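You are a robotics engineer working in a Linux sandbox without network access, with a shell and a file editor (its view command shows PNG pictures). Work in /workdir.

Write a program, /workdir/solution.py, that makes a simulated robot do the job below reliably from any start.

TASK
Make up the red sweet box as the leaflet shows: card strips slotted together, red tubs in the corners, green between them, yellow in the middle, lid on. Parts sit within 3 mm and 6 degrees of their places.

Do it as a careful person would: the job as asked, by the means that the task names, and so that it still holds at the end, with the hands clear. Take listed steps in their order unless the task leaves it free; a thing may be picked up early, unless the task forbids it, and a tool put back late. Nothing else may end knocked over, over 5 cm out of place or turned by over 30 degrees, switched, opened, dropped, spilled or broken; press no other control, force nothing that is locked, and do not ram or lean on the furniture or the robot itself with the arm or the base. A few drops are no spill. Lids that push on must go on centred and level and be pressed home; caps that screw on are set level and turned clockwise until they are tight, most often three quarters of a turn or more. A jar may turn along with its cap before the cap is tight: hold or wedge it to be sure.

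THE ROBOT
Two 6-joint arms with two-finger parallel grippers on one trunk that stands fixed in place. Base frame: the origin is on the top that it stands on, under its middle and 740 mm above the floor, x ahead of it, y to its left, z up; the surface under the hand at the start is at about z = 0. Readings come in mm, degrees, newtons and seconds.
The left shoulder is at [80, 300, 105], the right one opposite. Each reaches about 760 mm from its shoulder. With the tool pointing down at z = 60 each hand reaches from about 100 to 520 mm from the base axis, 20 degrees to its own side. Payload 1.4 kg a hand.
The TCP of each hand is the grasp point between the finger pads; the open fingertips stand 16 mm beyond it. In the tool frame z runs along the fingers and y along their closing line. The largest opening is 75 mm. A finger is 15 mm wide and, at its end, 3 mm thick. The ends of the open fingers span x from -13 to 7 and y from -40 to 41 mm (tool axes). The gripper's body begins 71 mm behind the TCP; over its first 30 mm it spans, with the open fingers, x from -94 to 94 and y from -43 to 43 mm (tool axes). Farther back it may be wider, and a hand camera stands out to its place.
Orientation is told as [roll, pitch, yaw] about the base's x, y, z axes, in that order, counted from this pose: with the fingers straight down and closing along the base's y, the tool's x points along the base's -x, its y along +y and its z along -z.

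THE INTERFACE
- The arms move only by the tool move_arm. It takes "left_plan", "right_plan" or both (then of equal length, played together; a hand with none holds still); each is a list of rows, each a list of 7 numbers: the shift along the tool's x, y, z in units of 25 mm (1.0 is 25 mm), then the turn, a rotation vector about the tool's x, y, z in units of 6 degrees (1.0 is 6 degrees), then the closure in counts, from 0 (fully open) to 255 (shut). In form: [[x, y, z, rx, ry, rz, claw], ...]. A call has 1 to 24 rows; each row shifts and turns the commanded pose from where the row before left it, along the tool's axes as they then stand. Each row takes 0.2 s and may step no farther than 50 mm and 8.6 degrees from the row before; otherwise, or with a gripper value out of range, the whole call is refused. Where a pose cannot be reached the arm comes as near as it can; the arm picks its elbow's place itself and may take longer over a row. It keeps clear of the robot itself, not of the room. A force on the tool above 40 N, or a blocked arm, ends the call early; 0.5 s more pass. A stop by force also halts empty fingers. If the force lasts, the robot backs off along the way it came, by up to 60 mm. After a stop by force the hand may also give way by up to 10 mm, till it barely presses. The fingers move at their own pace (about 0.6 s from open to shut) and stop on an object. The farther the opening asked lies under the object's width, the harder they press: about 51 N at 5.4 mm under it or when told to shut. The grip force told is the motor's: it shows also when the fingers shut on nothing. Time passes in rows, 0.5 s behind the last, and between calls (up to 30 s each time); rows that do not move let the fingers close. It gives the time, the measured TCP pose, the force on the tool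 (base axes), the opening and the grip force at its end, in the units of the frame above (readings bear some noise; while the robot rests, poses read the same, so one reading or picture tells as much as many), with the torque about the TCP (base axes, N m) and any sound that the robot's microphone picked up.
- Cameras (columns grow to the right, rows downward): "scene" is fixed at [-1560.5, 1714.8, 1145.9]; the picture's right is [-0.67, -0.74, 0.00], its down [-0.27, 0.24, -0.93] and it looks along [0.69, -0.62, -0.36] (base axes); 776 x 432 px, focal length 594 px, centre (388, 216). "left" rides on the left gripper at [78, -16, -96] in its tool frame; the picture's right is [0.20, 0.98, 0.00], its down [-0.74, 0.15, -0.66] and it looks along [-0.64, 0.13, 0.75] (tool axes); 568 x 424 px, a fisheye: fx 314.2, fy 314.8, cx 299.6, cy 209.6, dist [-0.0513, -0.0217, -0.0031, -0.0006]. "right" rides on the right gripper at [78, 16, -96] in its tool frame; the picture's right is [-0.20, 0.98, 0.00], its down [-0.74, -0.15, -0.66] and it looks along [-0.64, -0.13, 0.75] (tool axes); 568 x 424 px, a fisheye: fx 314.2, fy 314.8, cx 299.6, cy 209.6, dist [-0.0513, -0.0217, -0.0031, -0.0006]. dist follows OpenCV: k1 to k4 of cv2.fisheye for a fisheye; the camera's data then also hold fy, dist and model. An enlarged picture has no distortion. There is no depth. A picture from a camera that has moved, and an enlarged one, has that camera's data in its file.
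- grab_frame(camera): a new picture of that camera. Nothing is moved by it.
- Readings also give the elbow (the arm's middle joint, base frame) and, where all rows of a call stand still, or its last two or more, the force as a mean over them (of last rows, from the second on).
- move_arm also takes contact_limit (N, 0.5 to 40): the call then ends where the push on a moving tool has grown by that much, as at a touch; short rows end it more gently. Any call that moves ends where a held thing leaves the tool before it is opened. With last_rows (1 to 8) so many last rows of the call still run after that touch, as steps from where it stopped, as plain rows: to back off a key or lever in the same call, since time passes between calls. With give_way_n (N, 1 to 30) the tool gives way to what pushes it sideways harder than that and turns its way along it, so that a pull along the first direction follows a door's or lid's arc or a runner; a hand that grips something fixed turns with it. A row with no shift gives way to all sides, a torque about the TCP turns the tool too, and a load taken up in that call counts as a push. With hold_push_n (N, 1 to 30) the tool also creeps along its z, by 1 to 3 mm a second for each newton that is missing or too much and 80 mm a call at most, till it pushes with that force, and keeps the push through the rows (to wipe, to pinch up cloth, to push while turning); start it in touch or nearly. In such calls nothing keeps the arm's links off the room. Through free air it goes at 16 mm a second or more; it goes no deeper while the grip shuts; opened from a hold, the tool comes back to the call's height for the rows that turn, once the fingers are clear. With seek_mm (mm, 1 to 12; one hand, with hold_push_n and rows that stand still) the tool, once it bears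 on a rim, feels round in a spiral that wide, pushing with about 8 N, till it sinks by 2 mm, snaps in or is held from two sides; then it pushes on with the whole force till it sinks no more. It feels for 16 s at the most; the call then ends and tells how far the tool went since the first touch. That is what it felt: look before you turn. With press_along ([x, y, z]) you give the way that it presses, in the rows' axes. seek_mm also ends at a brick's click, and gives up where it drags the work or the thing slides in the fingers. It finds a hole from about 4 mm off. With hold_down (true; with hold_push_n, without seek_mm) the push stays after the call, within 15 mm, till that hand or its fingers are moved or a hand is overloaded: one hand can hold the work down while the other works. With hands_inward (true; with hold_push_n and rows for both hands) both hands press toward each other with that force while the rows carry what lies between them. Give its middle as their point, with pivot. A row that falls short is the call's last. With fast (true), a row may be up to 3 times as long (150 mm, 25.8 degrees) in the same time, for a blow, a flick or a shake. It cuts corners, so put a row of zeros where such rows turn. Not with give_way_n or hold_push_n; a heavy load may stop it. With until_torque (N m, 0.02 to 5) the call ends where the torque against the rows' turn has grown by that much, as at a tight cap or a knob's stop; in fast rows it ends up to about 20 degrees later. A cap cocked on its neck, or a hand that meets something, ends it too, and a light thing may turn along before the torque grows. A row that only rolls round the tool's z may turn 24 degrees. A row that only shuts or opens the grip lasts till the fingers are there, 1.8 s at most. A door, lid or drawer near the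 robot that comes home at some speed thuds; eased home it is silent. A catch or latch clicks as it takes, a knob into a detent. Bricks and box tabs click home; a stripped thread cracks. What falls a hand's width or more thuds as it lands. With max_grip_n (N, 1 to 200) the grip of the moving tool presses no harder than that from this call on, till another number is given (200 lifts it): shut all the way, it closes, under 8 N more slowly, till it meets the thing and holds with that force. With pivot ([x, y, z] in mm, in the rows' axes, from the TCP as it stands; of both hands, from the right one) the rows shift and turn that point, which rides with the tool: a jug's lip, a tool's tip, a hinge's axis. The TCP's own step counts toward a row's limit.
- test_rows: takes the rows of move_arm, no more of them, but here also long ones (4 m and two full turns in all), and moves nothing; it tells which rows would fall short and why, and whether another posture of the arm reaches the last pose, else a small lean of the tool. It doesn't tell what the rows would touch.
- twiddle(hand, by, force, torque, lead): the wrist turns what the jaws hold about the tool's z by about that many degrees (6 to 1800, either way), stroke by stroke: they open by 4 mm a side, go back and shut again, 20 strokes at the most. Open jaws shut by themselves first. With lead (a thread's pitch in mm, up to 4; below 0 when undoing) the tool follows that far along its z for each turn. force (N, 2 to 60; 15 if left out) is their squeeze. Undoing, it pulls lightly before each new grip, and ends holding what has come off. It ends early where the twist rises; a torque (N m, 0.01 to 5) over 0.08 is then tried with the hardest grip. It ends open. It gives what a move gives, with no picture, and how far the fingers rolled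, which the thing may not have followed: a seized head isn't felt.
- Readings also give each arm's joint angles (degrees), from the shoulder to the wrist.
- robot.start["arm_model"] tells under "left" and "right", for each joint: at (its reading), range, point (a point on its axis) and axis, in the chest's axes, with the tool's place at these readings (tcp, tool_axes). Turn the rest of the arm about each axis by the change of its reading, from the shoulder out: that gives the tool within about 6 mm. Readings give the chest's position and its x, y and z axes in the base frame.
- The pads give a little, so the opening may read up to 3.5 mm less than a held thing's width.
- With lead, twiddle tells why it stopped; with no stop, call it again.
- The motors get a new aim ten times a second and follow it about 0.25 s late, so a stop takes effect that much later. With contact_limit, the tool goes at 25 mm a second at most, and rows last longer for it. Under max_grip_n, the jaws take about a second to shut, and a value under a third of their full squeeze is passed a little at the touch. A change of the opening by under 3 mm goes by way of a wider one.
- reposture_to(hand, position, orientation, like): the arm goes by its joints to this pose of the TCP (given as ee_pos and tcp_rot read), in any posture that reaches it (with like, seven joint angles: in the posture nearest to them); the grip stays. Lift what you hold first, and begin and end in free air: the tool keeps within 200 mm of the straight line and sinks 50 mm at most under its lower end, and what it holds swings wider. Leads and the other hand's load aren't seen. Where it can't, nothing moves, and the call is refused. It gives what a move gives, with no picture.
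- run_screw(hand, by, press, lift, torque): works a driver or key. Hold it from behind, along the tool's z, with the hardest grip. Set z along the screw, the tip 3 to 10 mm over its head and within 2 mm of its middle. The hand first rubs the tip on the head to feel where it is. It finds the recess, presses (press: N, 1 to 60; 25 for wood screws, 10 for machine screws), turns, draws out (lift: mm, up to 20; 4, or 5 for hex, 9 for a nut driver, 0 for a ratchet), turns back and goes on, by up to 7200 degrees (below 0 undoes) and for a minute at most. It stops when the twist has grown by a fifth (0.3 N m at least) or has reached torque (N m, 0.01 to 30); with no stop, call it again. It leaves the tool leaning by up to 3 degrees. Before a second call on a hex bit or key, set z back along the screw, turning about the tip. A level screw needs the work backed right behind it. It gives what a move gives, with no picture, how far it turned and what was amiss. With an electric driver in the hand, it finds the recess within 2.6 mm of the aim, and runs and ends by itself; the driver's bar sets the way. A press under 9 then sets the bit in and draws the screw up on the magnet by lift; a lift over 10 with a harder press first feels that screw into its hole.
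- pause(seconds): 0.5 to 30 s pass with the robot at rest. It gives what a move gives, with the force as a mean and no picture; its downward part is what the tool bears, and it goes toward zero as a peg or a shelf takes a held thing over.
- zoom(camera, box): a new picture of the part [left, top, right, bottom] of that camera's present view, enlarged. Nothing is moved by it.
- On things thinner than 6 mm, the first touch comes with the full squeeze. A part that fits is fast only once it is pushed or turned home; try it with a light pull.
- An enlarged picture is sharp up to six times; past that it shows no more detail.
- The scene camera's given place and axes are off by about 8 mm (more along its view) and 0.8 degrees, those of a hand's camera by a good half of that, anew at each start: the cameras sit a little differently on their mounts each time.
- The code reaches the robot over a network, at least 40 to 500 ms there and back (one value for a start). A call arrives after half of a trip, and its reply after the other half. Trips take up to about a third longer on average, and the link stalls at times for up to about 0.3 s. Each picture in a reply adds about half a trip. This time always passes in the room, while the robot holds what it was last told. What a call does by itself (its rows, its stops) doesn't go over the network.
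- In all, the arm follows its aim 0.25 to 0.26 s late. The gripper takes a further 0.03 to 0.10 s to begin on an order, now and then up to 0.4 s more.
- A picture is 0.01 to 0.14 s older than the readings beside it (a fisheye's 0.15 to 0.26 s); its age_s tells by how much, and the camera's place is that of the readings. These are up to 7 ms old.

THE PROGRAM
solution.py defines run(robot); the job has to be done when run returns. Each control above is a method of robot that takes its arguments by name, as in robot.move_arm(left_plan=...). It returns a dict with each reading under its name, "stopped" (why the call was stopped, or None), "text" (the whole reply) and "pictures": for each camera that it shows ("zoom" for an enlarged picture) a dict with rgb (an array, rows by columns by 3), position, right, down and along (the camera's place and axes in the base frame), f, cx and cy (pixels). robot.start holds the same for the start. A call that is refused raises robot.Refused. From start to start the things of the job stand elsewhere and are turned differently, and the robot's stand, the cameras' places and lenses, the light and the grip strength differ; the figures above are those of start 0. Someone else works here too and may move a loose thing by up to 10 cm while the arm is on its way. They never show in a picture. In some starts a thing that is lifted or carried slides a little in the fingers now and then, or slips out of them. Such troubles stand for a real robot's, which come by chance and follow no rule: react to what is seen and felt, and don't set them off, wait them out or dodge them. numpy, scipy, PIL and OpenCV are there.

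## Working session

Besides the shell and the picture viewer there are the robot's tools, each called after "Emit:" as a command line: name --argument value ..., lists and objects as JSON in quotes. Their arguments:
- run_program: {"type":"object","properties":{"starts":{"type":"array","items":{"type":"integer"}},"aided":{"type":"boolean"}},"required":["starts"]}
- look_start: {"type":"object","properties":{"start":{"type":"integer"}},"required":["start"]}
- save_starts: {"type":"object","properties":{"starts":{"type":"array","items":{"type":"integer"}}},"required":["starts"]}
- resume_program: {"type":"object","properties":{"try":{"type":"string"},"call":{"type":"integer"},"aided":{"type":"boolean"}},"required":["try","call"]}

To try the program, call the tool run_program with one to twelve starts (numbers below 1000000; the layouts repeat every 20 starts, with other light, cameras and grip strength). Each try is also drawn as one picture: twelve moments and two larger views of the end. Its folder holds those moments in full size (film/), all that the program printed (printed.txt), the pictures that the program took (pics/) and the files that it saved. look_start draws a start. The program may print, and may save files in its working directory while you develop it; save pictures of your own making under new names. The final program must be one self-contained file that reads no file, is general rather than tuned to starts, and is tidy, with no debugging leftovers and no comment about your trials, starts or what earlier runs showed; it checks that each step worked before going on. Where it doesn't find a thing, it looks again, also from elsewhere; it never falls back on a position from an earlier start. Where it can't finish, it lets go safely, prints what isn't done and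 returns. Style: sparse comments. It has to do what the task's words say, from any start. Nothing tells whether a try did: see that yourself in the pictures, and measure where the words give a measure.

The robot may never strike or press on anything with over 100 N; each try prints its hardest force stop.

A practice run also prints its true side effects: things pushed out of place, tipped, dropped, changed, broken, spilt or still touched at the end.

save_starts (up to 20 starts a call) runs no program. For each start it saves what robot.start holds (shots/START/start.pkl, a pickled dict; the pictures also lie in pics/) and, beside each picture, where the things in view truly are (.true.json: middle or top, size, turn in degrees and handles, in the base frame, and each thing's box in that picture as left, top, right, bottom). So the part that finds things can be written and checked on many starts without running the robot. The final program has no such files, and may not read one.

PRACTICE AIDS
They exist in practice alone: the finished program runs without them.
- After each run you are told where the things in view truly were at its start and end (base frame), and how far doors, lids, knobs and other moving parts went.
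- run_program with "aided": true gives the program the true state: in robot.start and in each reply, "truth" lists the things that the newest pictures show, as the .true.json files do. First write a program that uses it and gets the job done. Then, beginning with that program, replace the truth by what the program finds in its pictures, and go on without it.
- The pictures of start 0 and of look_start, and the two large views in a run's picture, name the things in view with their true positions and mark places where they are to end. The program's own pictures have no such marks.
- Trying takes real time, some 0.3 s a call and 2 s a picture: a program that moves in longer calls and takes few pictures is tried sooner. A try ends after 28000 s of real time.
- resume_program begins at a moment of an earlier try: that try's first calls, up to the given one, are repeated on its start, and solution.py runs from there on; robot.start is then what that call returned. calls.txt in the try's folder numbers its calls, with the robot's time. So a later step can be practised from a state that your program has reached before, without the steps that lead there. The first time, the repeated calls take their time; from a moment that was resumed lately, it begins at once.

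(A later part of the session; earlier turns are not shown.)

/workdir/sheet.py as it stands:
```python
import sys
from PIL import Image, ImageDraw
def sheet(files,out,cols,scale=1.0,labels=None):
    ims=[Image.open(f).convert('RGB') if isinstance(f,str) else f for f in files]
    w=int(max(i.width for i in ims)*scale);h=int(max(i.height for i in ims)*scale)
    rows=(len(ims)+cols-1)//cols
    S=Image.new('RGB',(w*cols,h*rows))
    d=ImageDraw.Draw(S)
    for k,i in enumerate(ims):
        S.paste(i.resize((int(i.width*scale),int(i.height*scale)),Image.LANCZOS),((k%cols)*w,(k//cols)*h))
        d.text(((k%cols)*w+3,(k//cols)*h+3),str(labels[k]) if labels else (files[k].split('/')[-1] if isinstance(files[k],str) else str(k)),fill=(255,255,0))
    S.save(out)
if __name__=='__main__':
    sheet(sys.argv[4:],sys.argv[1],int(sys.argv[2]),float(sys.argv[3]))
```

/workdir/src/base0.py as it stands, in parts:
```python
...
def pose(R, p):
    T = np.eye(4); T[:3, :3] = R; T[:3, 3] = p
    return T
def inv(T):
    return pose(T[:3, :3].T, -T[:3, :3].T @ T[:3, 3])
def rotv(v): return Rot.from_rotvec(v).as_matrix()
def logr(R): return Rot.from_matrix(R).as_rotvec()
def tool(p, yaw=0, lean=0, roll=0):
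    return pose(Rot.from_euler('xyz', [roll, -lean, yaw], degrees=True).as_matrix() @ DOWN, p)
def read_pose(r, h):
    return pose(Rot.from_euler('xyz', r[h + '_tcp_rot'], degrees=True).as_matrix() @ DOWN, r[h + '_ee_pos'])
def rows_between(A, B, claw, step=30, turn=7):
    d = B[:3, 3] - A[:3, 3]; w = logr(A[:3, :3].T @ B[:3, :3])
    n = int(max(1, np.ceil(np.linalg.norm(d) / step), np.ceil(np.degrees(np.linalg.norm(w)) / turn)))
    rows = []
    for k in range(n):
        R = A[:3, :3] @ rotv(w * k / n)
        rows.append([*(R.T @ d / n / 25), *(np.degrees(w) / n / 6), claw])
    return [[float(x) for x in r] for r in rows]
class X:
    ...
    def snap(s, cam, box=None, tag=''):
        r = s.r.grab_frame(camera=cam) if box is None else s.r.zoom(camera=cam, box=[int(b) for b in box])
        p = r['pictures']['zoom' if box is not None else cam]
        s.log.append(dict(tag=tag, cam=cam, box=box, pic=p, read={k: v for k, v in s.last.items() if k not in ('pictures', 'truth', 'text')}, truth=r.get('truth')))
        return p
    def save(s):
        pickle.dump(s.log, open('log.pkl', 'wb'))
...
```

View /workdir/tmp/a.png

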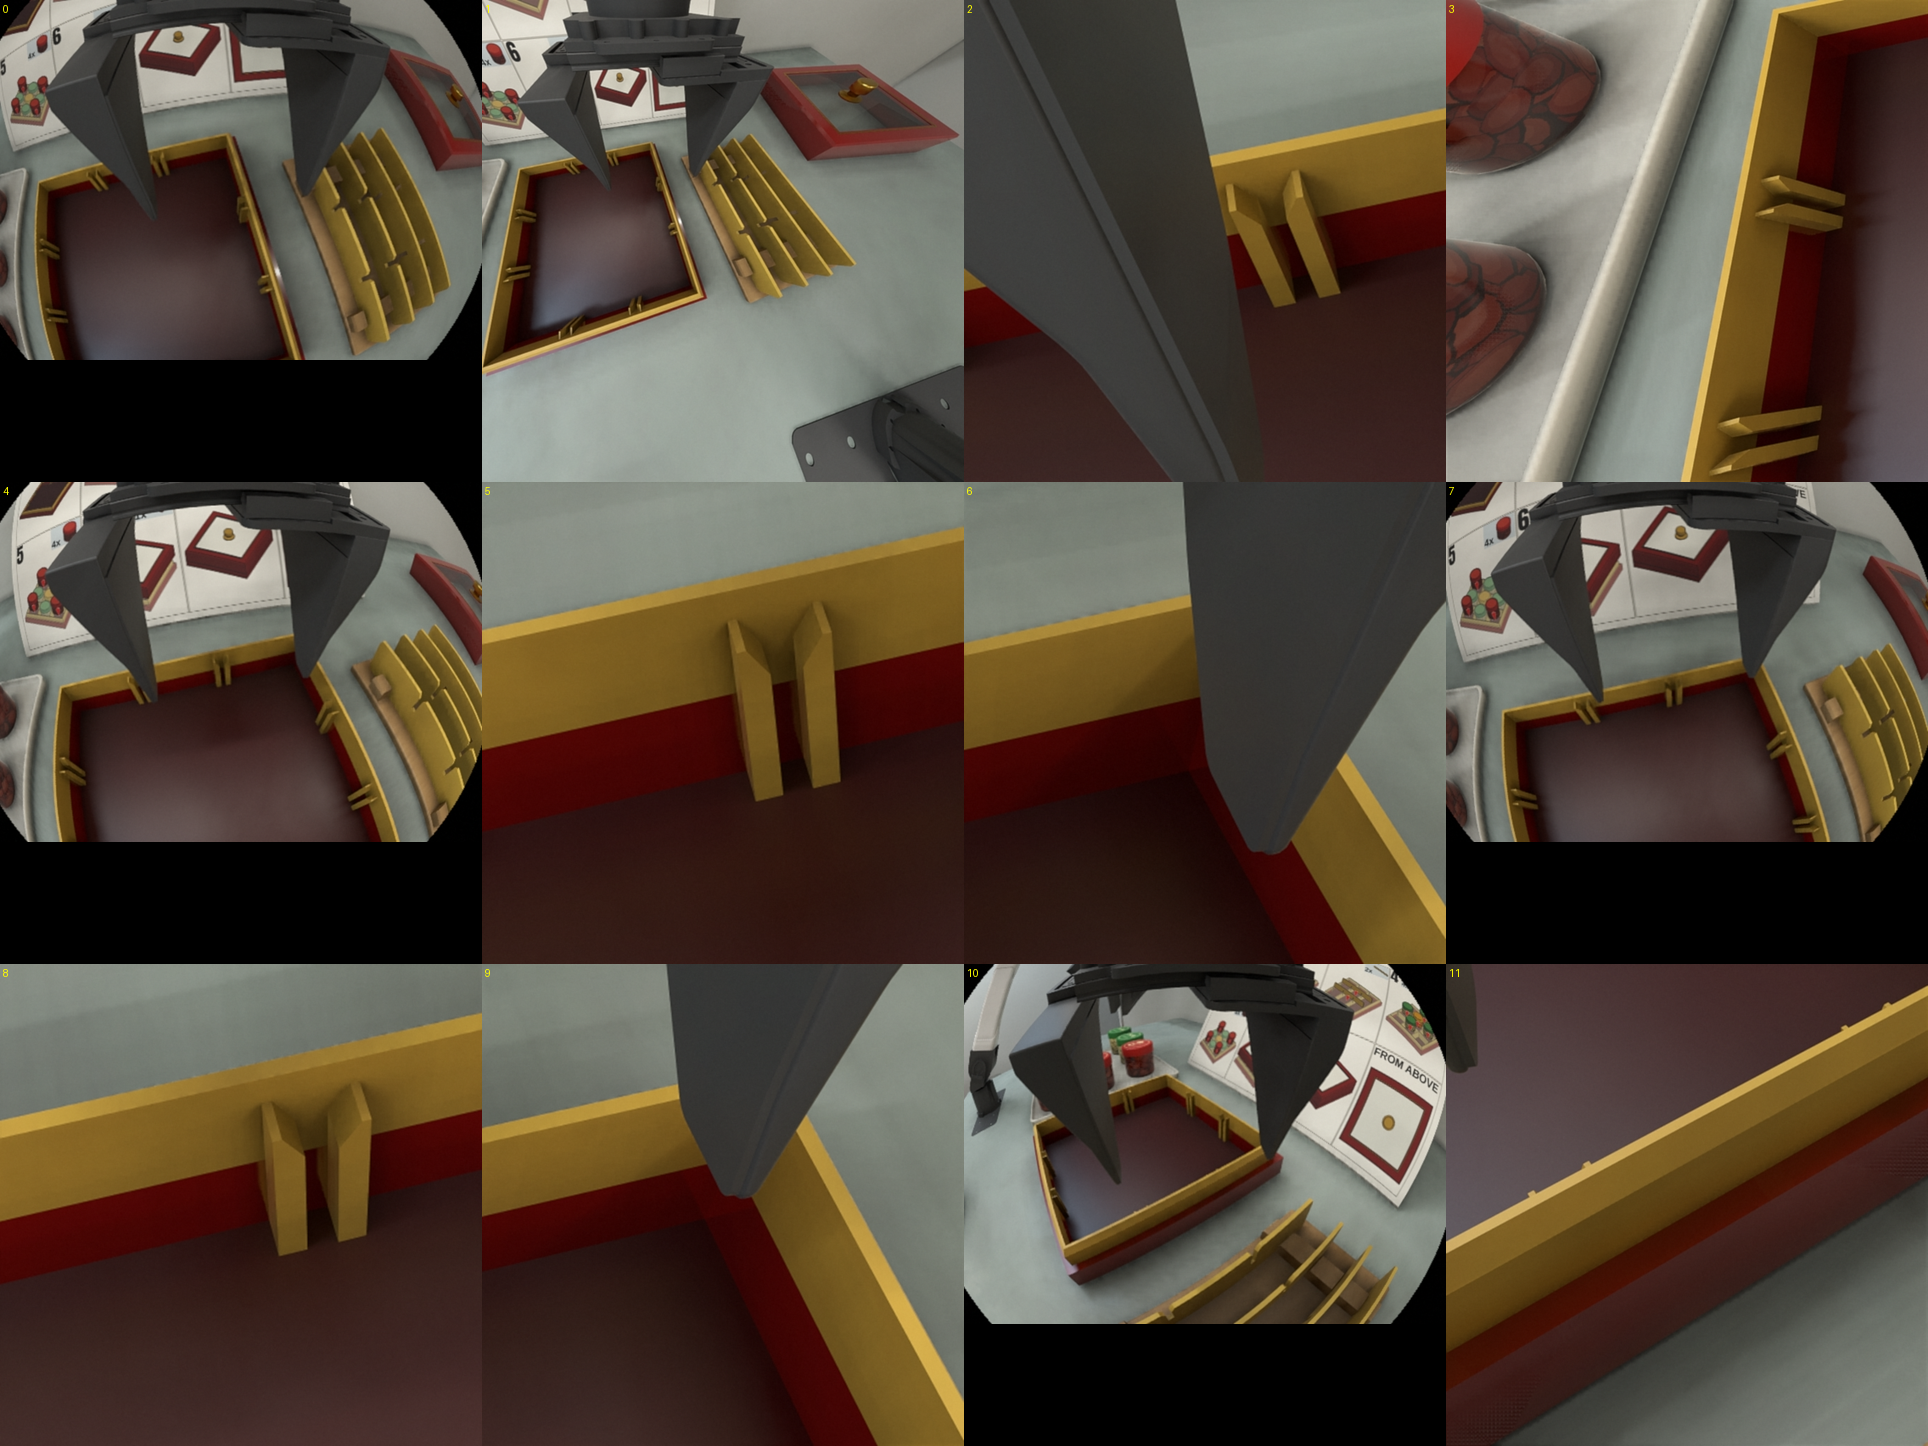

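View /workdir/tmp/b.png

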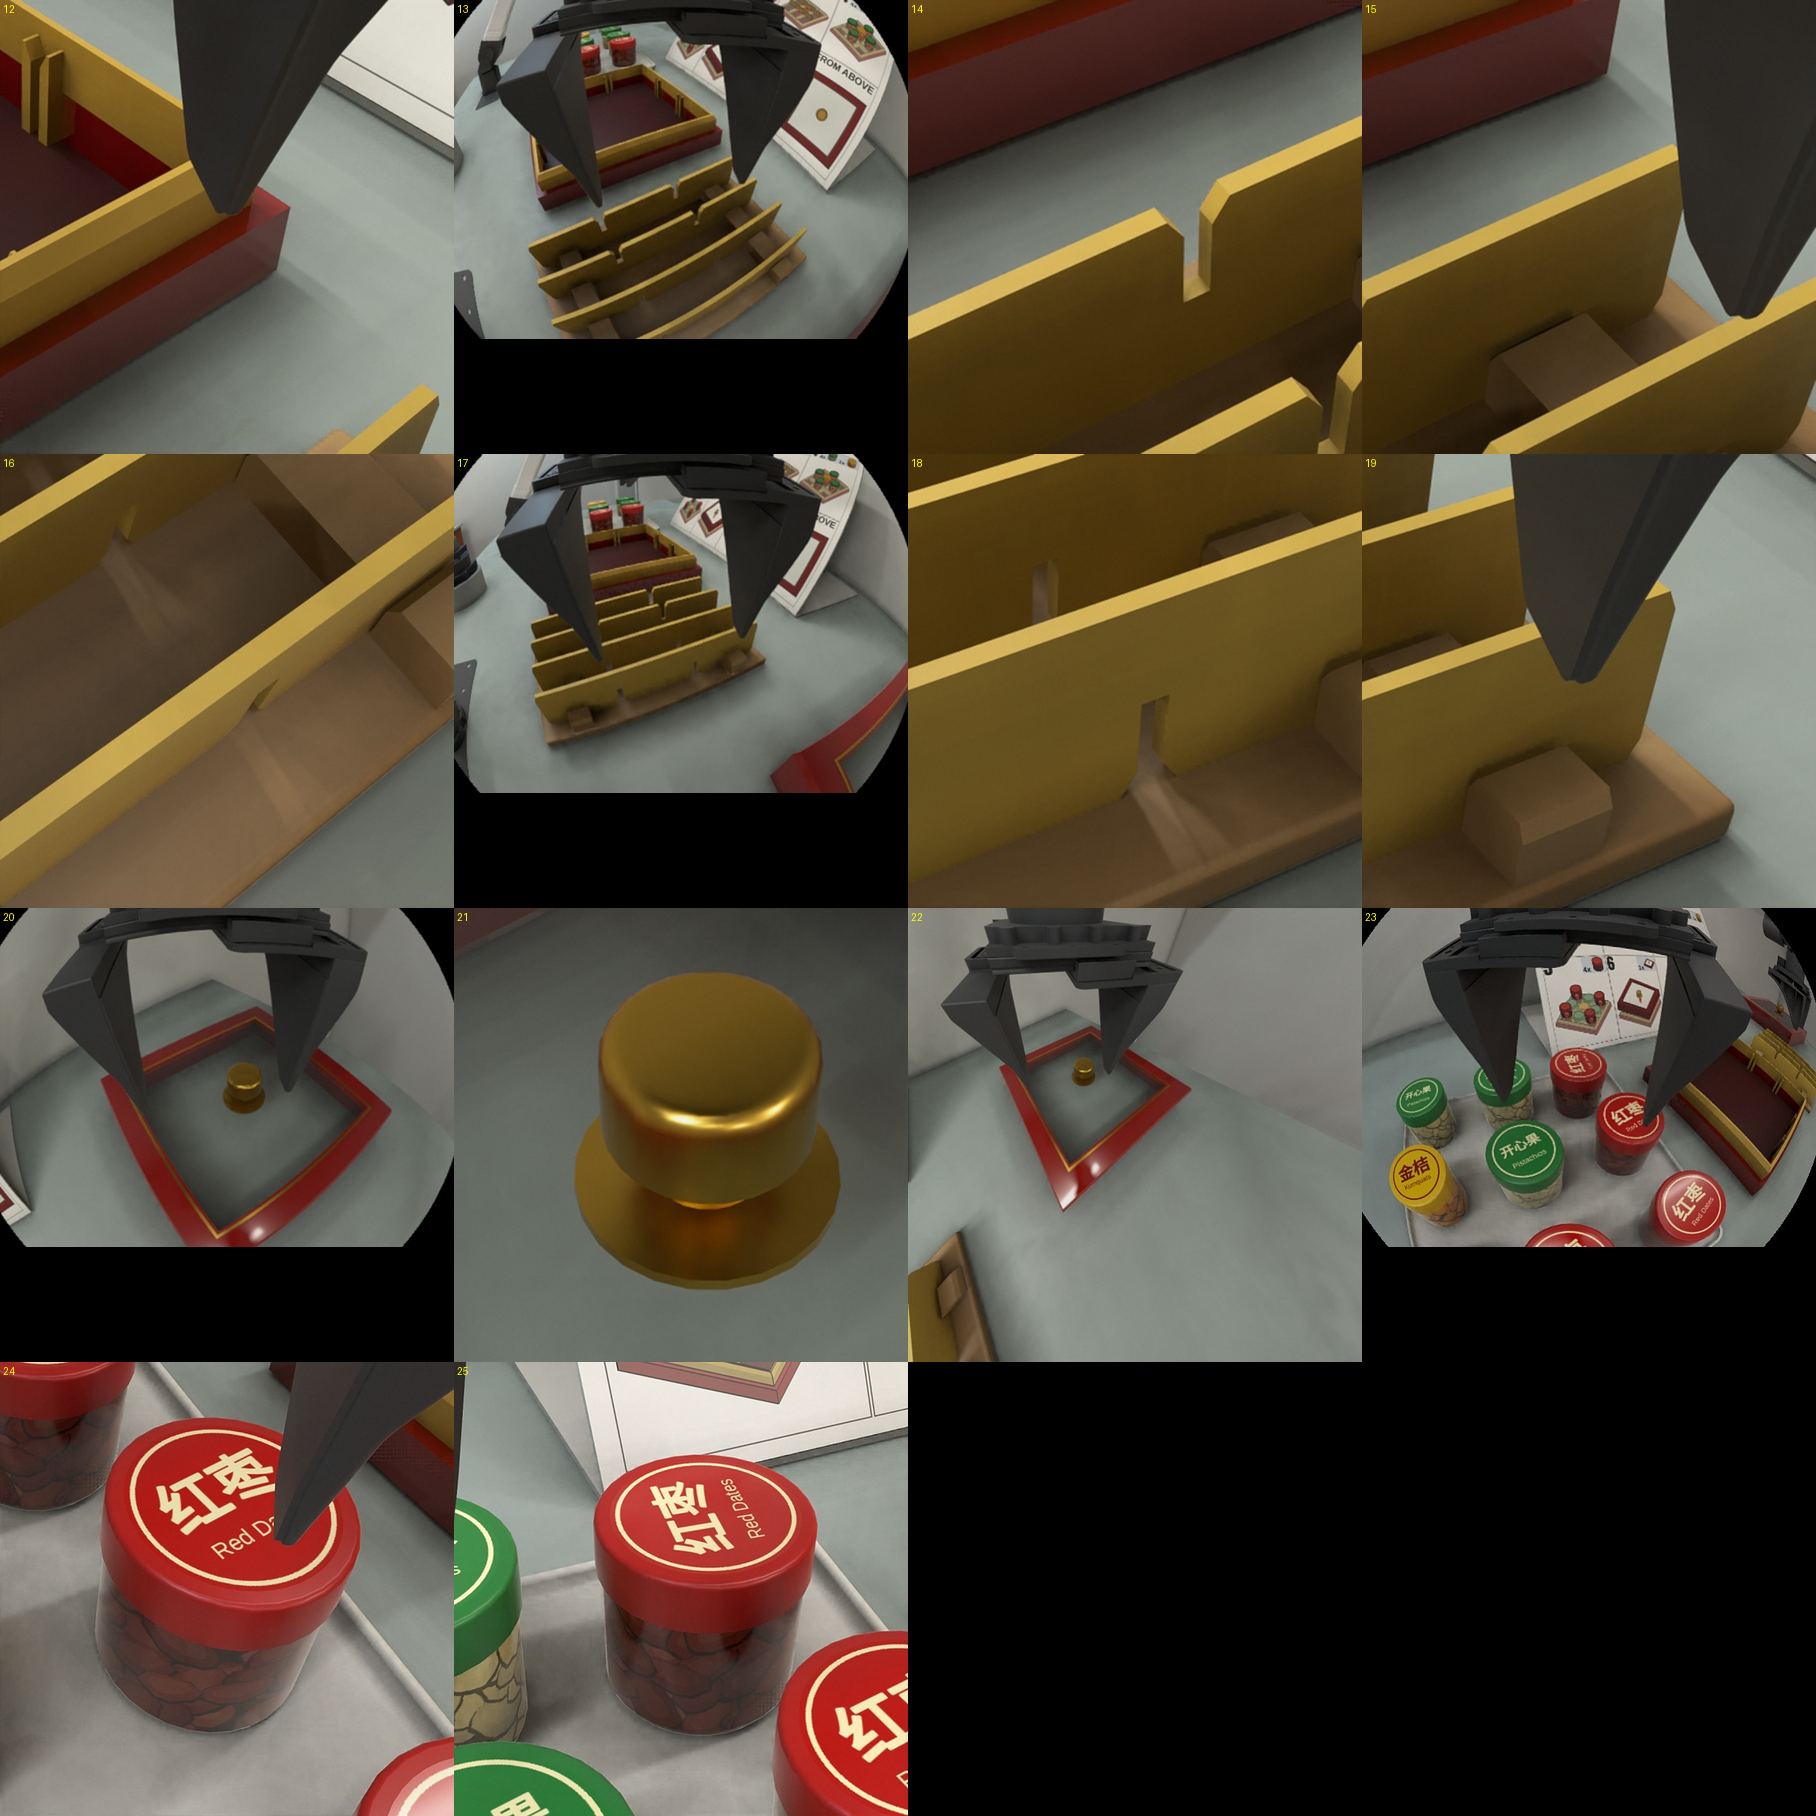

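```bash
cd /workdir
cat > geo.py <<'E'
import numpy as np, cv2, pickle
from scipy.spatial import ConvexHull
from scipy.optimize import least_squares
from scipy.ndimage import map_coordinates, gaussian_filter
exec(open('/workdir/src/base0.py').read())
class Cam:
    def __init__(s,p):
        s.rgb=p['rgb']; s.f=p['f']; s.fy=p.get('fy',p['f']); s.cx=p['cx']; s.cy=p['cy']; s.k=p.get('dist')
        R=np.array([p['right'],p['down'],p['along']]).T; u,_,v=np.linalg.svd(R)
        s.T=pose(u@v,p['position'])
    def proj(s,P):
        x,y,z=P[...,0],P[...,1],P[...,2]
        if s.k is None: m=1/np.maximum(z,1e-3)
        else:
            r=np.hypot(x,y)+1e-9; t=np.arctan2(r,z); t2=t*t;k=s.k
            m=t*(1+t2*(k[0]+t2*(k[1]+t2*(k[2]+t2*k[3]))))/r
        return np.stack([s.cx+s.f*x*m,s.cy+s.fy*y*m],-1)
    def ray(s,uv):
        uv=np.asarray(uv,float); x=(uv[...,0]-s.cx)/s.f; y=(uv[...,1]-s.cy)/s.fy
        if s.k is None: d=np.stack([x,y,np.ones_like(x)],-1)
        else:
            r=np.hypot(x,y)+1e-9; t=r.copy();k=s.k
            for _ in range(20):
                t2=t*t; t=r/(1+t2*(k[0]+t2*(k[1]+t2*(k[2]+t2*k[3]))))
            d=np.stack([x/r*np.sin(t),y/r*np.sin(t),np.cos(t)],-1)
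        return d/np.linalg.norm(d,axis=-1,keepdims=True)
def app(T,P): return np.asarray(P,float)@T[:3,:3].T+T[:3,3]
def rz(a): return Rot.from_euler('z',a,degrees=True).as_matrix()
def ortho(cam,Tco,origin,ax,ay,nx,ny,res):
    X,Y=np.meshgrid(np.arange(nx)*res,np.arange(ny)*res)
    P=np.array(origin,float)+X[...,None]*np.array(ax,float)+Y[...,None]*np.array(ay,float)
    uv=cam.proj(app(Tco,P)).astype(np.float32)
    return cv2.remap(cam.rgb,uv[...,0],uv[...,1],cv2.INTER_CUBIC)
def delta(x): return pose(rotv(x[3:6]),x[:3])
E
python3 - <<'E'
exec(open('/workdir/geo.py').read())
from PIL import Image
L=pickle.load(open('runs/004_start6/log.pkl','rb'))
out=[]
for i in (13,):
    im=L[i]['pic']['rgb']
    c=cv2.resize(im[130:360,200:500],None,fx=4,fy=4,interpolation=cv2.INTER_CUBIC)
    out.append(c)
im=L[10]['pic']['rgb']
Image.fromarray(cv2.resize(im[30:310,180:500],None,fx=3.5,fy=3.5,interpolation=cv2.INTER_CUBIC)).save('tmp/a.png')
E
```

```text
(no output)
```

View /workdir/tmp/a.png

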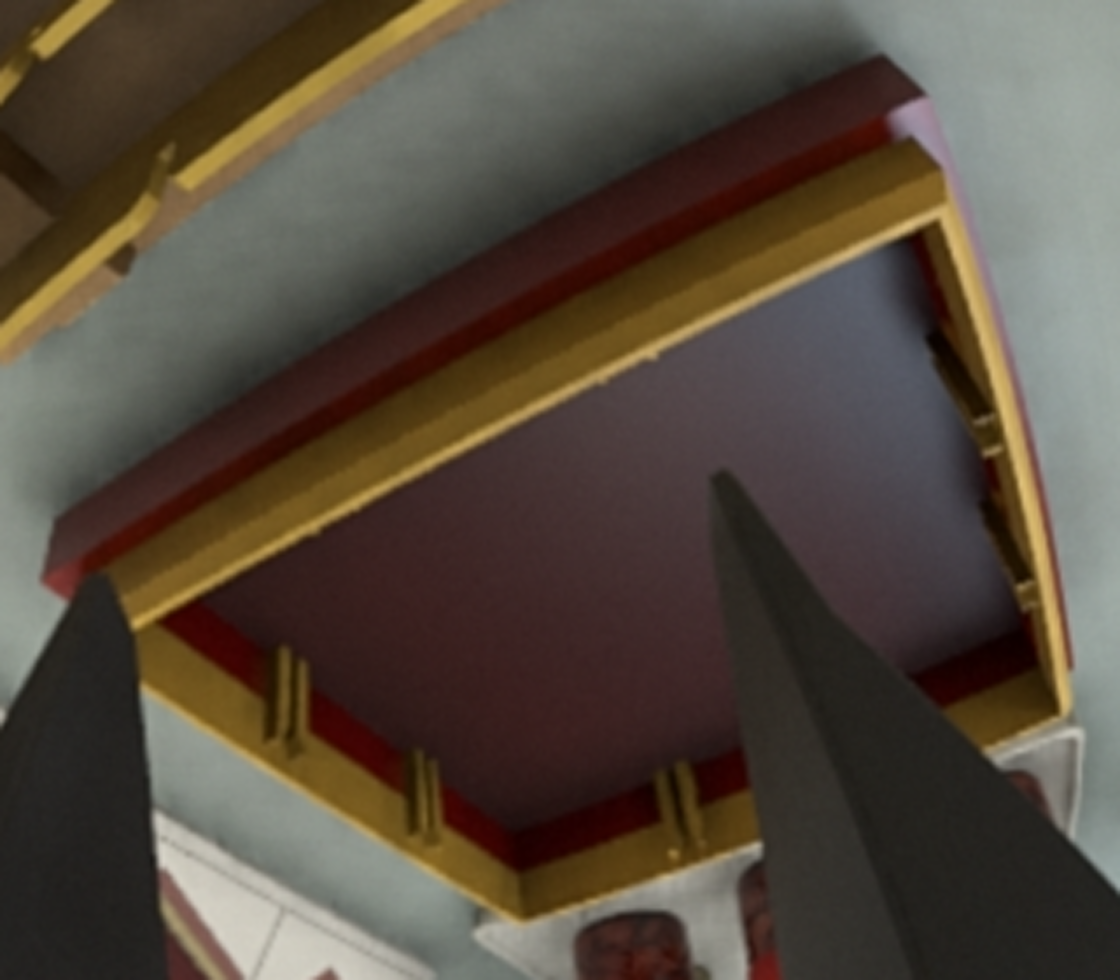

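```bash
cd /workdir && cat > fitgeo.py <<'E'
exec(open('/workdir/geo.py').read())
from PIL import Image
class Solid:
    def __init__(s,parts,gap=4.0):
        s.parts=parts; planes=[]; idx=[]; off=0
        for V,m in parts:
            h=ConvexHull(V); eq=h.equations
            keep=[i for i in range(len(eq)) if not any(np.allclose(eq[i],eq[j],atol=1e-5) for j in range(i))]
            pl=eq[keep]; planes.append(pl)
            on=np.abs(V@pl[:,:3].T+pl[:,3])<1e-4
            for a in range(len(V)):
                for b in range(a):
                    if (on[a]&on[b]).sum()>=2:
                        n=int(np.linalg.norm(V[a]-V[b])/gap)
                        idx+=[(a+off,b+off,(k+.5)/n) for k in range(n)]
            off+=len(V)
        F=max(map(len,planes))
        s.pl=np.array([np.vstack([p,np.tile([0,0,0,-1.],(F-len(p),1))]) for p in planes])
        s.val=np.array([m for _,m in parts],float)
        idx=np.array(idx); s.a=idx[:,0].astype(int); s.b=idx[:,1].astype(int); s.t=idx[:,2:3]
        s.P,s.D=s.points(parts)
    def points(s,parts):
        V=np.vstack([v for v,_ in parts]); D=V[s.b]-V[s.a]
        return V[s.a]+s.t*D, D/np.linalg.norm(D,axis=1,keepdims=True)
    def cast(s,eye,Q,bg):
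        n=s.pl[...,:3]; num=-(n@eye+s.pl[...,3]); den=np.einsum('kfi,ni->nkf',n,Q-eye)
        den=np.where(np.abs(den)<1e-9,1e-9,den); t=num/den
        tin=np.where(den<0,t,-1e9); f=tin.argmax(2); tin=tin.max(2); tout=np.where(den>0,t,1e9).min(2)
        tin=np.where((tin<tout)&(tin>0),tin,np.inf); k=tin.argmin(1); i=np.arange(len(Q))
        nz=np.clip(n[k,f[i,k],2],0,1); t=tin[i,k]
        return t,np.where(np.isfinite(t),s.val[k,0]*nz+s.val[k,1]*(1-nz),bg)
    def edges(s,T,bg=0.05,w=0.6):
        eye=inv(T)[:3,3]; d=s.P-eye; L=np.linalg.norm(d,axis=1)
        N=np.cross(d,s.D); sn=np.linalg.norm(N,axis=1); N/=sn[:,None]+1e-9
        t1,v1=s.cast(eye,s.P+w*N,bg); t0,v0=s.cast(eye,s.P-w*N,bg); t,_=s.cast(eye,s.P+.02*N,bg); tb,_=s.cast(eye,s.P-.02*N,bg)
        ok=(np.minimum(t,tb)>1-0.5/L)&(sn>0.2*L)
        return ok,N,v1-v0,np.minimum(v0,v1)
def yellow(rgb):
    f=rgb.astype(np.float32); return np.minimum(f[...,0],f[...,1])-f[...,2]
def search(cam,img,T,P,D,N,sign,rad):
    u=cam.proj(app(T,P)); t=cam.proj(app(T,P+.1*D))-u; t/=np.linalg.norm(t,axis=1,keepdims=True)
    n=np.c_[-t[:,1],t[:,0]]; n*=np.sign(((cam.proj(app(T,P+.1*N))-u)*n).sum(1))[:,None]
    s=np.arange(-rad-1.5,rad+1.51,.5)
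    q=u[:,None,None]+s[None,:,None,None]*n[:,None,None]+np.array([-1.2,0,1.2])[None,None,:,None]*t[:,None,None]
    v=map_coordinates(img,[q[...,1],q[...,0]],order=1,cval=np.nan).mean(2)
    g=(v[:,4:]-v[:,:-4])*sign[:,None]; s=s[2:-2]
    bad=np.isnan(g).any(1); g=np.nan_to_num(g)
    pk=(g[:,1:-1]>=g[:,:-2])&(g[:,1:-1]>g[:,2:])
    sc=np.where(pk,g[:,1:-1],0)*np.exp(-.5*(s[1:-1]/rad)**2); j=sc.argmax(1)+1; i=np.arange(len(P))
    a,b,c=g[i,j-1],g[i,j],g[i,j+1]; o=s[j]+.25*(a-c)/np.minimum(a-2*b+c,-1e-6)
    return u+o[:,None]*n,n,np.where(bad|(sc.max(1)<=0),0,b)
def prism(prof,f):
    return np.array([q for p in prof for q in f(*p)],float)
GOLD=(1,.6); RED=(0,0)
def boxparts(a,b,c,h1,h2,fl,p,g,th,dep,hr,hf,tt,sh=0):
    parts=[(np.array([[x,y,z] for x in(-a,a) for y in(-a,a) for z in (0,fl)],float),RED)]
    for k in range(4):
        R=rz(90*k)
        ring=lambda r,z:[(r,-r,z),(r,r,z)]
        parts.append((prism([(a,0),(104,0),(104,h1),(a,h1)],ring)@R.T,RED))
        parts.append((prism([(a,h1),(c,h1),(c,h2),(b,40),(a,40)],ring)@R.T,GOLD))
        for y in (-p,p):
            for sg in (-1,1):
                parts.append((prism([(g,fl),(g+th,fl),(g+th,hr),(g+th-tt,hr),(g,hf)],lambda w,z:[(a,y+sg*w,z),(a-dep,y+sg*w,z)])@R.T,(.8,.6)))
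    return parts
def draw(cam,T,P,col=None,scale=2,im=None):
    if im is None: im=cv2.resize(cam.rgb,None,fx=scale,fy=scale,interpolation=cv2.INTER_CUBIC)
    for i,u in enumerate(cam.proj(app(T,P))):
        if np.all(np.abs(u)<3000): cv2.circle(im,tuple(int(round(x)) for x in (u+.5)*scale-.5),1,(0,255,255) if col is None else col[i],-1)
    return im
def fit(cam,img,S,T,rads=(25,16,10,6,4,3,2),minstep=.3):
    for rad in rads:
        ok,N,st,lo=S.edges(T); ok&=np.abs(st)>minstep
        P=S.P[ok]; u,n,g=search(cam,img,T,P,S.D[ok],N[ok],np.sign(st[ok]),rad); m=g>10
        f=lambda x:((cam.proj(app(T@delta(x),P[m]))-u[m])*n[m]).sum(1)
        r=least_squares(f,np.zeros(6),loss='cauchy',f_scale=rad/4,x_scale=[1,1,1,.01,.01,.01]); T=T@delta(r.x)
    return T,np.median(np.abs(r.fun)),m.mean()
E
cat > t1.py <<'E'
exec(open('/workdir/fitgeo.py').read())
from sheet import sheet
L=pickle.load(open('runs/004_start6/log.pkl','rb'))
names='a,b,c,h1,h2,fl,p,g,th,dep,hr,hf,tt'.split(',')
x0=np.array([93.5,95,98,20,32,4,31,2,3,6,33,27,.8])
W=pose(rz(3),[297,-51,0])
groups=[[0,1,2,3],[4,5,6],[7,8,9],[10,11,12],[13,14,15],[23]]
cams={i:Cam(L[i]['pic']) for g in groups for i in g}; imgs={i:gaussian_filter(yellow(c.rgb),.6) for i,c in cams.items()}
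S=Solid(boxparts(*x0),2.0); Ts=[]
for g in groups:
    c=cams[g[0]]; T,e,fr=fit(c,imgs[g[0]],S,inv(c.T)@W,(40,30,25,16,10,6,4,3,2)); Ts.append(T)
    E=W@inv(T)@inv(c.T); print(g,e,fr,np.degrees(logr(E[:3,:3])).round(2),((W@inv(T))[:3,3]-c.T[:3,3]).round(1))
for it,rad in enumerate((3,3,2,2,1.5,1,1)):
    S=Solid(boxparts(*x0),2.0); obs=[]
    for gi,g in enumerate(groups):
        ok,N,st,lo=S.edges(Ts[gi],w=.3); 
        for i in g:
            c=cams[i]; k=np.flatnonzero(ok&(np.abs(st)>(.15 if c.f>600 else .3))); sc=max(1,c.f/314)
            u,n,gr=search(c,imgs[i],Ts[gi],S.P[k],S.D[k],N[k],np.sign(st[k]),rad*sc); m=gr>(5 if c.f>600 else 10)
            obs.append((gi,i,k[m],u[m],n[m],sc**.5))
    def f(x):
        P,_=S.points(boxparts(*x[:13])); 
        return np.concatenate([((cams[i].proj(app(Ts[gi]@delta(x[13+6*gi:19+6*gi]),P[k]))-u)*n).sum(1)/sc for gi,i,k,u,n,sc in obs]+[(x[:13]-x0)*.3,[(x[0]-93.5)*100,(x[3]-x0[3])*.1]])
    r=least_squares(f,np.r_[x0,np.zeros(6*len(groups))],loss='cauchy',f_scale=rad/3,x_scale=np.r_[np.ones(13),[1,1,1,.01,.01,.01]*len(groups)],max_nfev=15)
    x0=r.x[:13]; Ts=[T@delta(r.x[13+6*gi:19+6*gi]) for gi,T in enumerate(Ts)]
    print(dict(zip(names,x0.round(2).tolist())),np.median(np.abs(r.fun)))
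pickle.dump((x0,Ts,groups),open('tmp/boxfit.pkl','wb'))
ims=[]
S=Solid(boxparts(*x0),1.5)
for gi,i in ((1,5),(3,11),(3,12),(0,3)):
    ok,*_=S.edges(Ts[gi]); ims.append(Image.fromarray(draw(cams[i],Ts[gi],S.P[ok],scale=1)))
sheet(ims,'tmp/a.png',2,1)
E
time python3 t1.py
```

```text
[0, 1, 2, 3] 0.17421748734719347 0.5408450704225352 [ 2.39 -0.73  0.16] [-3.3  0.1 -5.9]
[4, 5, 6] 0.18459500442322177 0.47651006711409394 [ 1.86 -0.11  0.57] [-3.3  0.8 -4.9]
[7, 8, 9] 0.17873956873357658 0.4672441797509475 [ 2.26 -0.66  0.64] [-4.6  0.7 -6.3]
[10, 11, 12] 0.2365571608478265 0.6682464454976303 [ 1.6  -0.73  0.66] [-6.5  1.9 -7.4]
[13, 14, 15] 0.23542605794582128 0.520891364902507 [ 2.45 -0.96  0.8 ] [-5.6 -0.3 -9.3]
[23] 0.21532773206609235 0.4935064935064935 [0.75 0.2  2.92] [ 0.9 -0.9  3.9]
{'a': 93.52, 'b': 95.76, 'c': 98.64, 'h1': 21.56, 'h2': 35.86, 'fl': 5.83, 'p': 31.75, 'g': 1.99, 'th': 3.66, 'dep': 5.01, 'hr': 34.87, 'hf': 27.59, 'tt': 1.3} 0.2778027663273072
{'a': 93.5, 'b': 95.76, 'c': 98.77, 'h1': 21.61, 'h2': 34.96, 'fl': 5.84, 'p': 31.77, 'g': 1.98, 'th': 3.69, 'dep': 5.0, 'hr': 35.03, 'hf': 28.57, 'tt': 1.09} 0.2776674001977679
{'a': 93.5, 'b': 95.77, 'c': 98.79, 'h1': 21.58, 'h2': 35.0, 'fl': 5.84, 'p': 31.74, 'g': 1.93, 'th': 3.76, 'dep': 5.0, 'hr': 34.97, 'hf': 28.62, 'tt': 1.34} 0.270899537689385
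{'a': 93.5, 'b': 95.77, 'c': 98.79, 'h1': 21.58, 'h2': 35.0, 'fl': 5.84, 'p': 31.74, 'g': 1.93, 'th': 3.77, 'dep': 5.0, 'hr': 34.96, 'hf': 28.87, 'tt': 1.34} 0.2690372767603284
{'a': 93.5, 'b': 95.77, 'c': 98.78, 'h1': 21.56, 'h2': 35.01, 'fl': 5.85, 'p': 31.72, 'g': 1.91, 'th': 3.8, 'dep': 5.0, 'hr': 34.93, 'hf': 28.85, 'tt': 1.4} 0.25996521650494664
{'a': 93.5, 'b': 95.76, 'c': 98.78, 'h1': 21.51, 'h2': 35.03, 'fl': 5.81, 'p': 31.72, 'g': 1.88, 'th': 3.84, 'dep': 4.98, 'hr': 34.93, 'hf': 28.75, 'tt': 1.41} 0.24241635325377664
{'a': 93.5, 'b': 95.76, 'c': 98.78, 'h1': 21.51, 'h2': 35.03, 'fl': 5.8, 'p': 31.72, 'g': 1.88, 'th': 3.85, 'dep': 4.97, 'hr': 34.94, 'hf': 28.6, 'tt': 1.34} 0.2405785113843517
real	0m16.985s
user	0m21.179s
sys	0m0.220s
```

View /workdir/tmp/a.png

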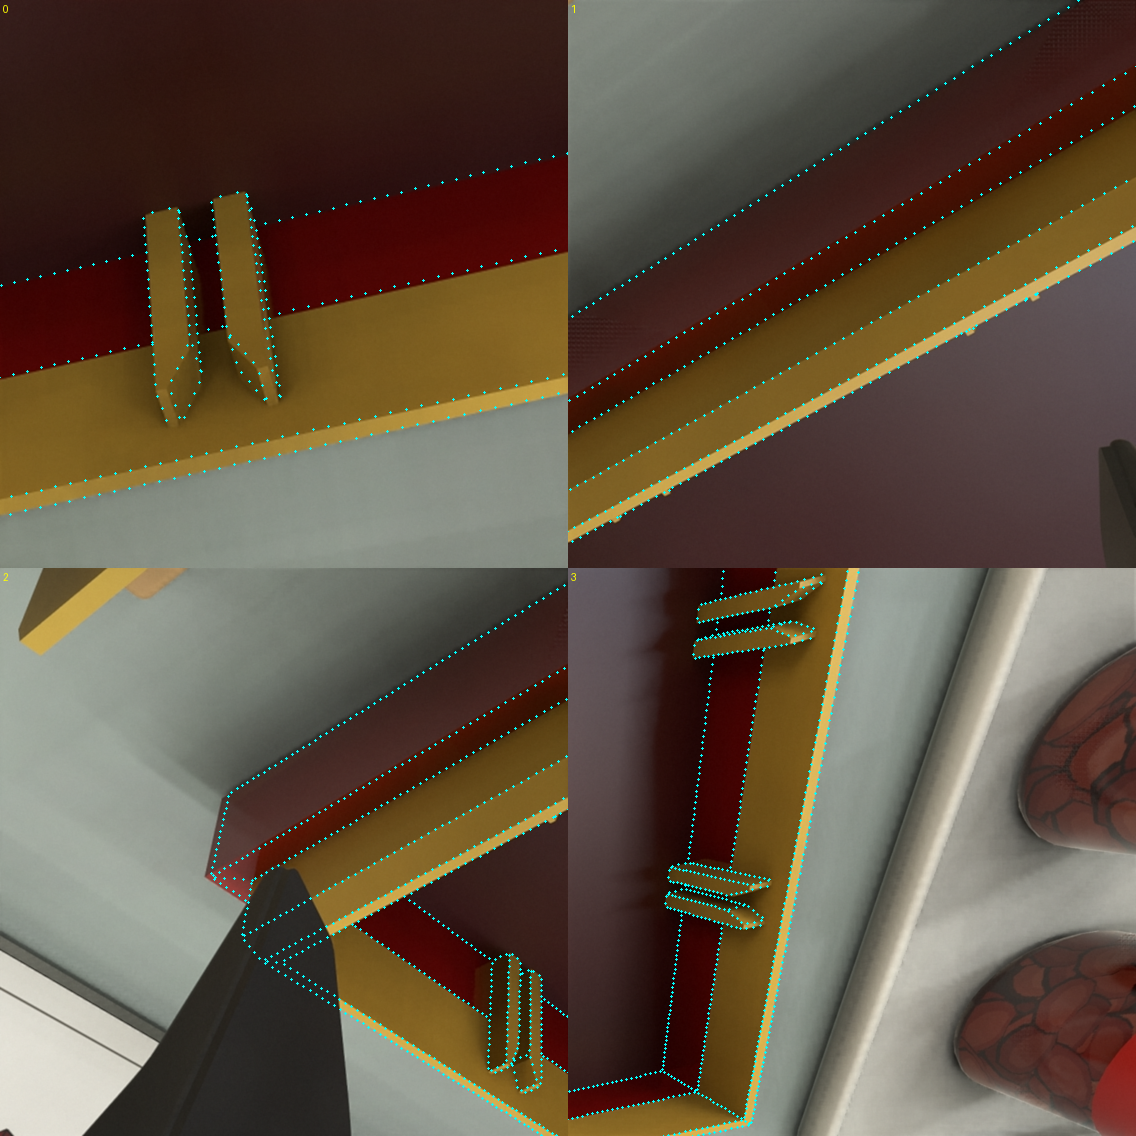

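```bash
cd /workdir && cat > kin.py <<'E'
exec(open('/workdir/geo.py').read())
class Chain:
    def __init__(s,start,h):
        m=start['arm_model'][h]; use=[i for i,a in enumerate(m['axis']) if np.linalg.norm(a)>.5]
        C=pose(np.array(start['chest axes']).T,start['chest position'])
        s.use=use; s.q0=np.radians(m['at'])[use]; s.lim=np.radians(m['range'])[use]
        s.pt=app(C,np.array(m['point'])[use]); s.ax=np.array(m['axis'])[use]@C[:3,:3].T; s.ax/=np.linalg.norm(s.ax,axis=1,keepdims=True)
        u,_,v=np.linalg.svd(np.array(m['tool_axes']).T); s.T0=C@pose(u@v,m['tcp'])
    def fk(s,q):
        T=np.eye(4); J=np.zeros((6,6)); A=[];P=[]
        for a,p,d in zip(s.ax,s.pt,q-s.q0):
            A.append(T[:3,:3]@a); P.append(app(T,p)); R=cv2.Rodrigues(a*d)[0]; T=T@pose(R,p-R@p)
        T=T@s.T0; A=np.array(A); P=np.array(P)
        return T,np.vstack([np.cross(A,T[:3,3]-P).T,A.T]),A,P
    def ik(s,G,q=None):
        if q is None:
            q=s.q0.copy()
        W=np.array([1,1,1,200,200,200.])
        for _ in range(40):
            T,J,_,_=s.fk(q); e=np.r_[G[:3,3]-T[:3,3],cv2.Rodrigues(G[:3,:3]@T[:3,:3].T)[0].ravel()]*W
            if np.linalg.norm(e)<.1: return q,np.degrees(np.minimum(q-s.lim[:,0],s.lim[:,1]-q))
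            J=J*W[:,None]; d=np.linalg.solve(J.T@J+25*np.eye(6),J.T@e); q=q+d*min(1,.5/np.abs(d).max())
            q[2]=max(q[2],0.02)
        return q,np.full(6,-99.)
E
python3 - <<'E'
exec(open('/workdir/kin.py').read())
st=pickle.load(open('shots/6/start.pkl','rb'))
L=pickle.load(open('runs/004_start6/log.pkl','rb'))
ch={h:Chain(st,h) for h in('left','right')}
for i in (0,4,7,10,13,17,20,23):
    l=L[i]; h=l['cam']; r=l['read']; q=np.radians(r[h+'_joint angles'])[ch[h].use]
    T=ch[h].fk(q)[0]; R=read_pose(r,h); E=inv(R)@T; c=inv(R)@Cam(l['pic']).T
    print(E[:3,3].round(1),np.degrees(logr(E[:3,:3])).round(2),'cam',c[:3,3].round(1),np.degrees(logr(c[:3,:3])).round(2))
c=ch['left']
print('max reach r from base axis (left), margin 5deg J4, 20deg elbow; rows lean, cols roll rel. azimuth')
for z in (60,90,125):
  print('z',z)
  for lean in (-20,-10,0,10,20,30):
    row=[]
    for yaw in (0,45,70,90,110):
        best=[]; 
        for r in range(100,680,10):
            q,m=c.ik(tool([60+r,300,z],yaw,lean))
            if m.min()>4 and m[2]>15: best.append(r)
        row.append((min(best),max(best)) if best else None)
    print(lean,row)
E
```

```text
[-0.1 -0.1  0.3] [-0.06 -0.03  0.  ] cam [ 77.4  15.6 -95.8] [-29.45 -36.3   96.93]
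[ 0.  -0.4 -0.2] [-0.06  0.1  -0.01] cam [ 77.8  15.8 -96. ] [-29.47 -36.25  96.75]
[-0.1 -0.   0.1] [ 0.01 -0.02  0.02] cam [ 77.3  15.5 -96.1] [-29.4  -36.3   96.95]
[0.1 0.1 0.2] [-0.04 -0.    0.05] cam [ 79.   14.  -95.8] [-29.83 -36.1   96.75]
[-0.3 -0.1 -0. ] [ 0.   -0.09 -0.12] cam [ 79.   15.4 -96.1] [-29.44 -36.17  97.03]
[-0.2  0.3  0.2] [-0.02 -0.04 -0.05] cam [ 79.   15.4 -95.9] [-29.43 -36.22  96.97]
[0.3 0.2 0.1] [-0.01  0.02 -0.  ] cam [ 77.   16.3 -96. ] [-29.51 -36.48  97.04]
[0.3 0.2 0.3] [-0.03  0.08 -0.01] cam [ 78.2 -17.1 -95.9] [-34.29 -28.02  74.74]
max reach r from base axis (left), margin 5deg J4, 20deg elbow; rows lean, cols roll rel. azimuth
z 60
-20 [(100, 290), (100, 330), (100, 400), (100, 470), (100, 530)]
-10 [(100, 360), (100, 390), (100, 430), (100, 470), (100, 510)]
0 [(100, 430), (100, 440), (100, 460), (100, 470), (100, 490)]
10 [(100, 490), (100, 480), (100, 480), (100, 470), (100, 460)]
20 [(100, 530), (100, 520), (100, 500), (100, 470), (310, 420)]
30 [(100, 580), (100, 550), (100, 520), (120, 460), None]
z 90
-20 [(100, 230), (100, 280), (100, 360), (100, 440), (100, 510)]
-10 [(100, 320), (100, 360), (100, 400), (100, 440), (100, 490)]
0 [(100, 400), (100, 410), (100, 430), (100, 440), (100, 460)]
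10 [(100, 470), (100, 460), (100, 450), (100, 440), (110, 430)]
20 [(100, 520), (100, 510), (100, 480), (110, 440), (310, 380)]
30 [(100, 570), (100, 540), (110, 500), (140, 420), None]
z 125
-20 [None, None, (170, 280), (150, 390), (140, 480)]
-10 [(140, 230), (130, 280), (130, 340), (140, 400), (140, 450)]
0 [(100, 360), (100, 370), (120, 380), (130, 400), (150, 410)]
10 [(100, 440), (100, 430), (110, 420), (140, 390), (170, 370)]
20 [(100, 500), (100, 480), (120, 440), (160, 380), None]
30 [(100, 550), (110, 520), (140, 470), (200, 360), None]
```

```bash
cd /workdir && (cat src/base0.py; echo "import cv2"; echo "def app(T,P): return np.asarray(P,float)@T[:3,:3].T+T[:3,3]"; tail -n +2 kin.py; cat <<'E'
def run(robot):
    x = X(robot); x.say=lambda h:None
    st=robot.start; tr={t['name']:np.array(t['centre']) for t in st['truth']}
    B=tr['red sweet box']*[1,1,0]; ch={h:Chain(st,h) for h in('left','right')}
    rng=np.random.default_rng(1)
    def go(h,T):
        rows=rows_between(read_pose(x.last,h),T,x.claw[h]); rows+= [[0,0,0,0,0,0,x.claw[h]]]*3
        while rows:
            x.rows(h,rows[:24]); rows=rows[24:]
    def views(h,C,n,tag,yaws,zs=(85,130),spread=50):
        k=0;tries=0
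        while k<n and tries<3000:
            tries+=1
            yaw=rng.uniform(*yaws); a=np.radians(yaw)
            T=tool(C*[1,1,0]+[-15*np.cos(a)+rng.uniform(-spread,spread),-15*np.sin(a)+rng.uniform(-spread,spread),rng.uniform(*zs)],yaw,rng.uniform(-20,22),rng.uniform(-5,5))
            q,m=ch[h].ik(T)
            if m.min()<4 or m[2]<15: continue
            go(h,T); x.snap(h,tag=tag); k+=1
            if k%5==0: x.snap(h,[110,0,458,260],tag=tag+'w')
    for h,sg in(('left',1),('right',-1)):
        go(h,tool([230,sg*450,125],sg*35,0) if h=='left' else tool([170,-470,120],-60,0))
    for h in ('left','right'):
        for c in (0,90,170,235,255,0):
            x.claw[h]=c; x.rows(h,[[0,0,0,0,0,0,c]]*5); x.snap(h,tag='finger'); x.snap(h,[170,130,430,370],tag='fingerz')
    views('right',tr['sweet box lid'],6,'lid',(-70,30),(100,130),40)
    S=[np.array(t['centre']) for t in st['truth'] if 'card' in t['name']]
    go('right',tool([280,-350,120],0,0))
    views('right',np.mean(S,0),6,'rack',(-40,80),(80,120),30)
    views('right',B,20,'box',(-30,120))
    go('right',tool([250,-300,120],0,0)); go('right',tool([170,-470,120],-60,0))
    S=[np.array(t['centre']) for t in st['truth'] if t['name'].endswith('tub')]
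    views('left',np.mean(S,0),6,'tubs',(-70,50),(105,130),50)
    views('left',B,15,'box',(-110,10),(105,130))
    x.save()
E
) > solution.py
```

```text
(no output)
```

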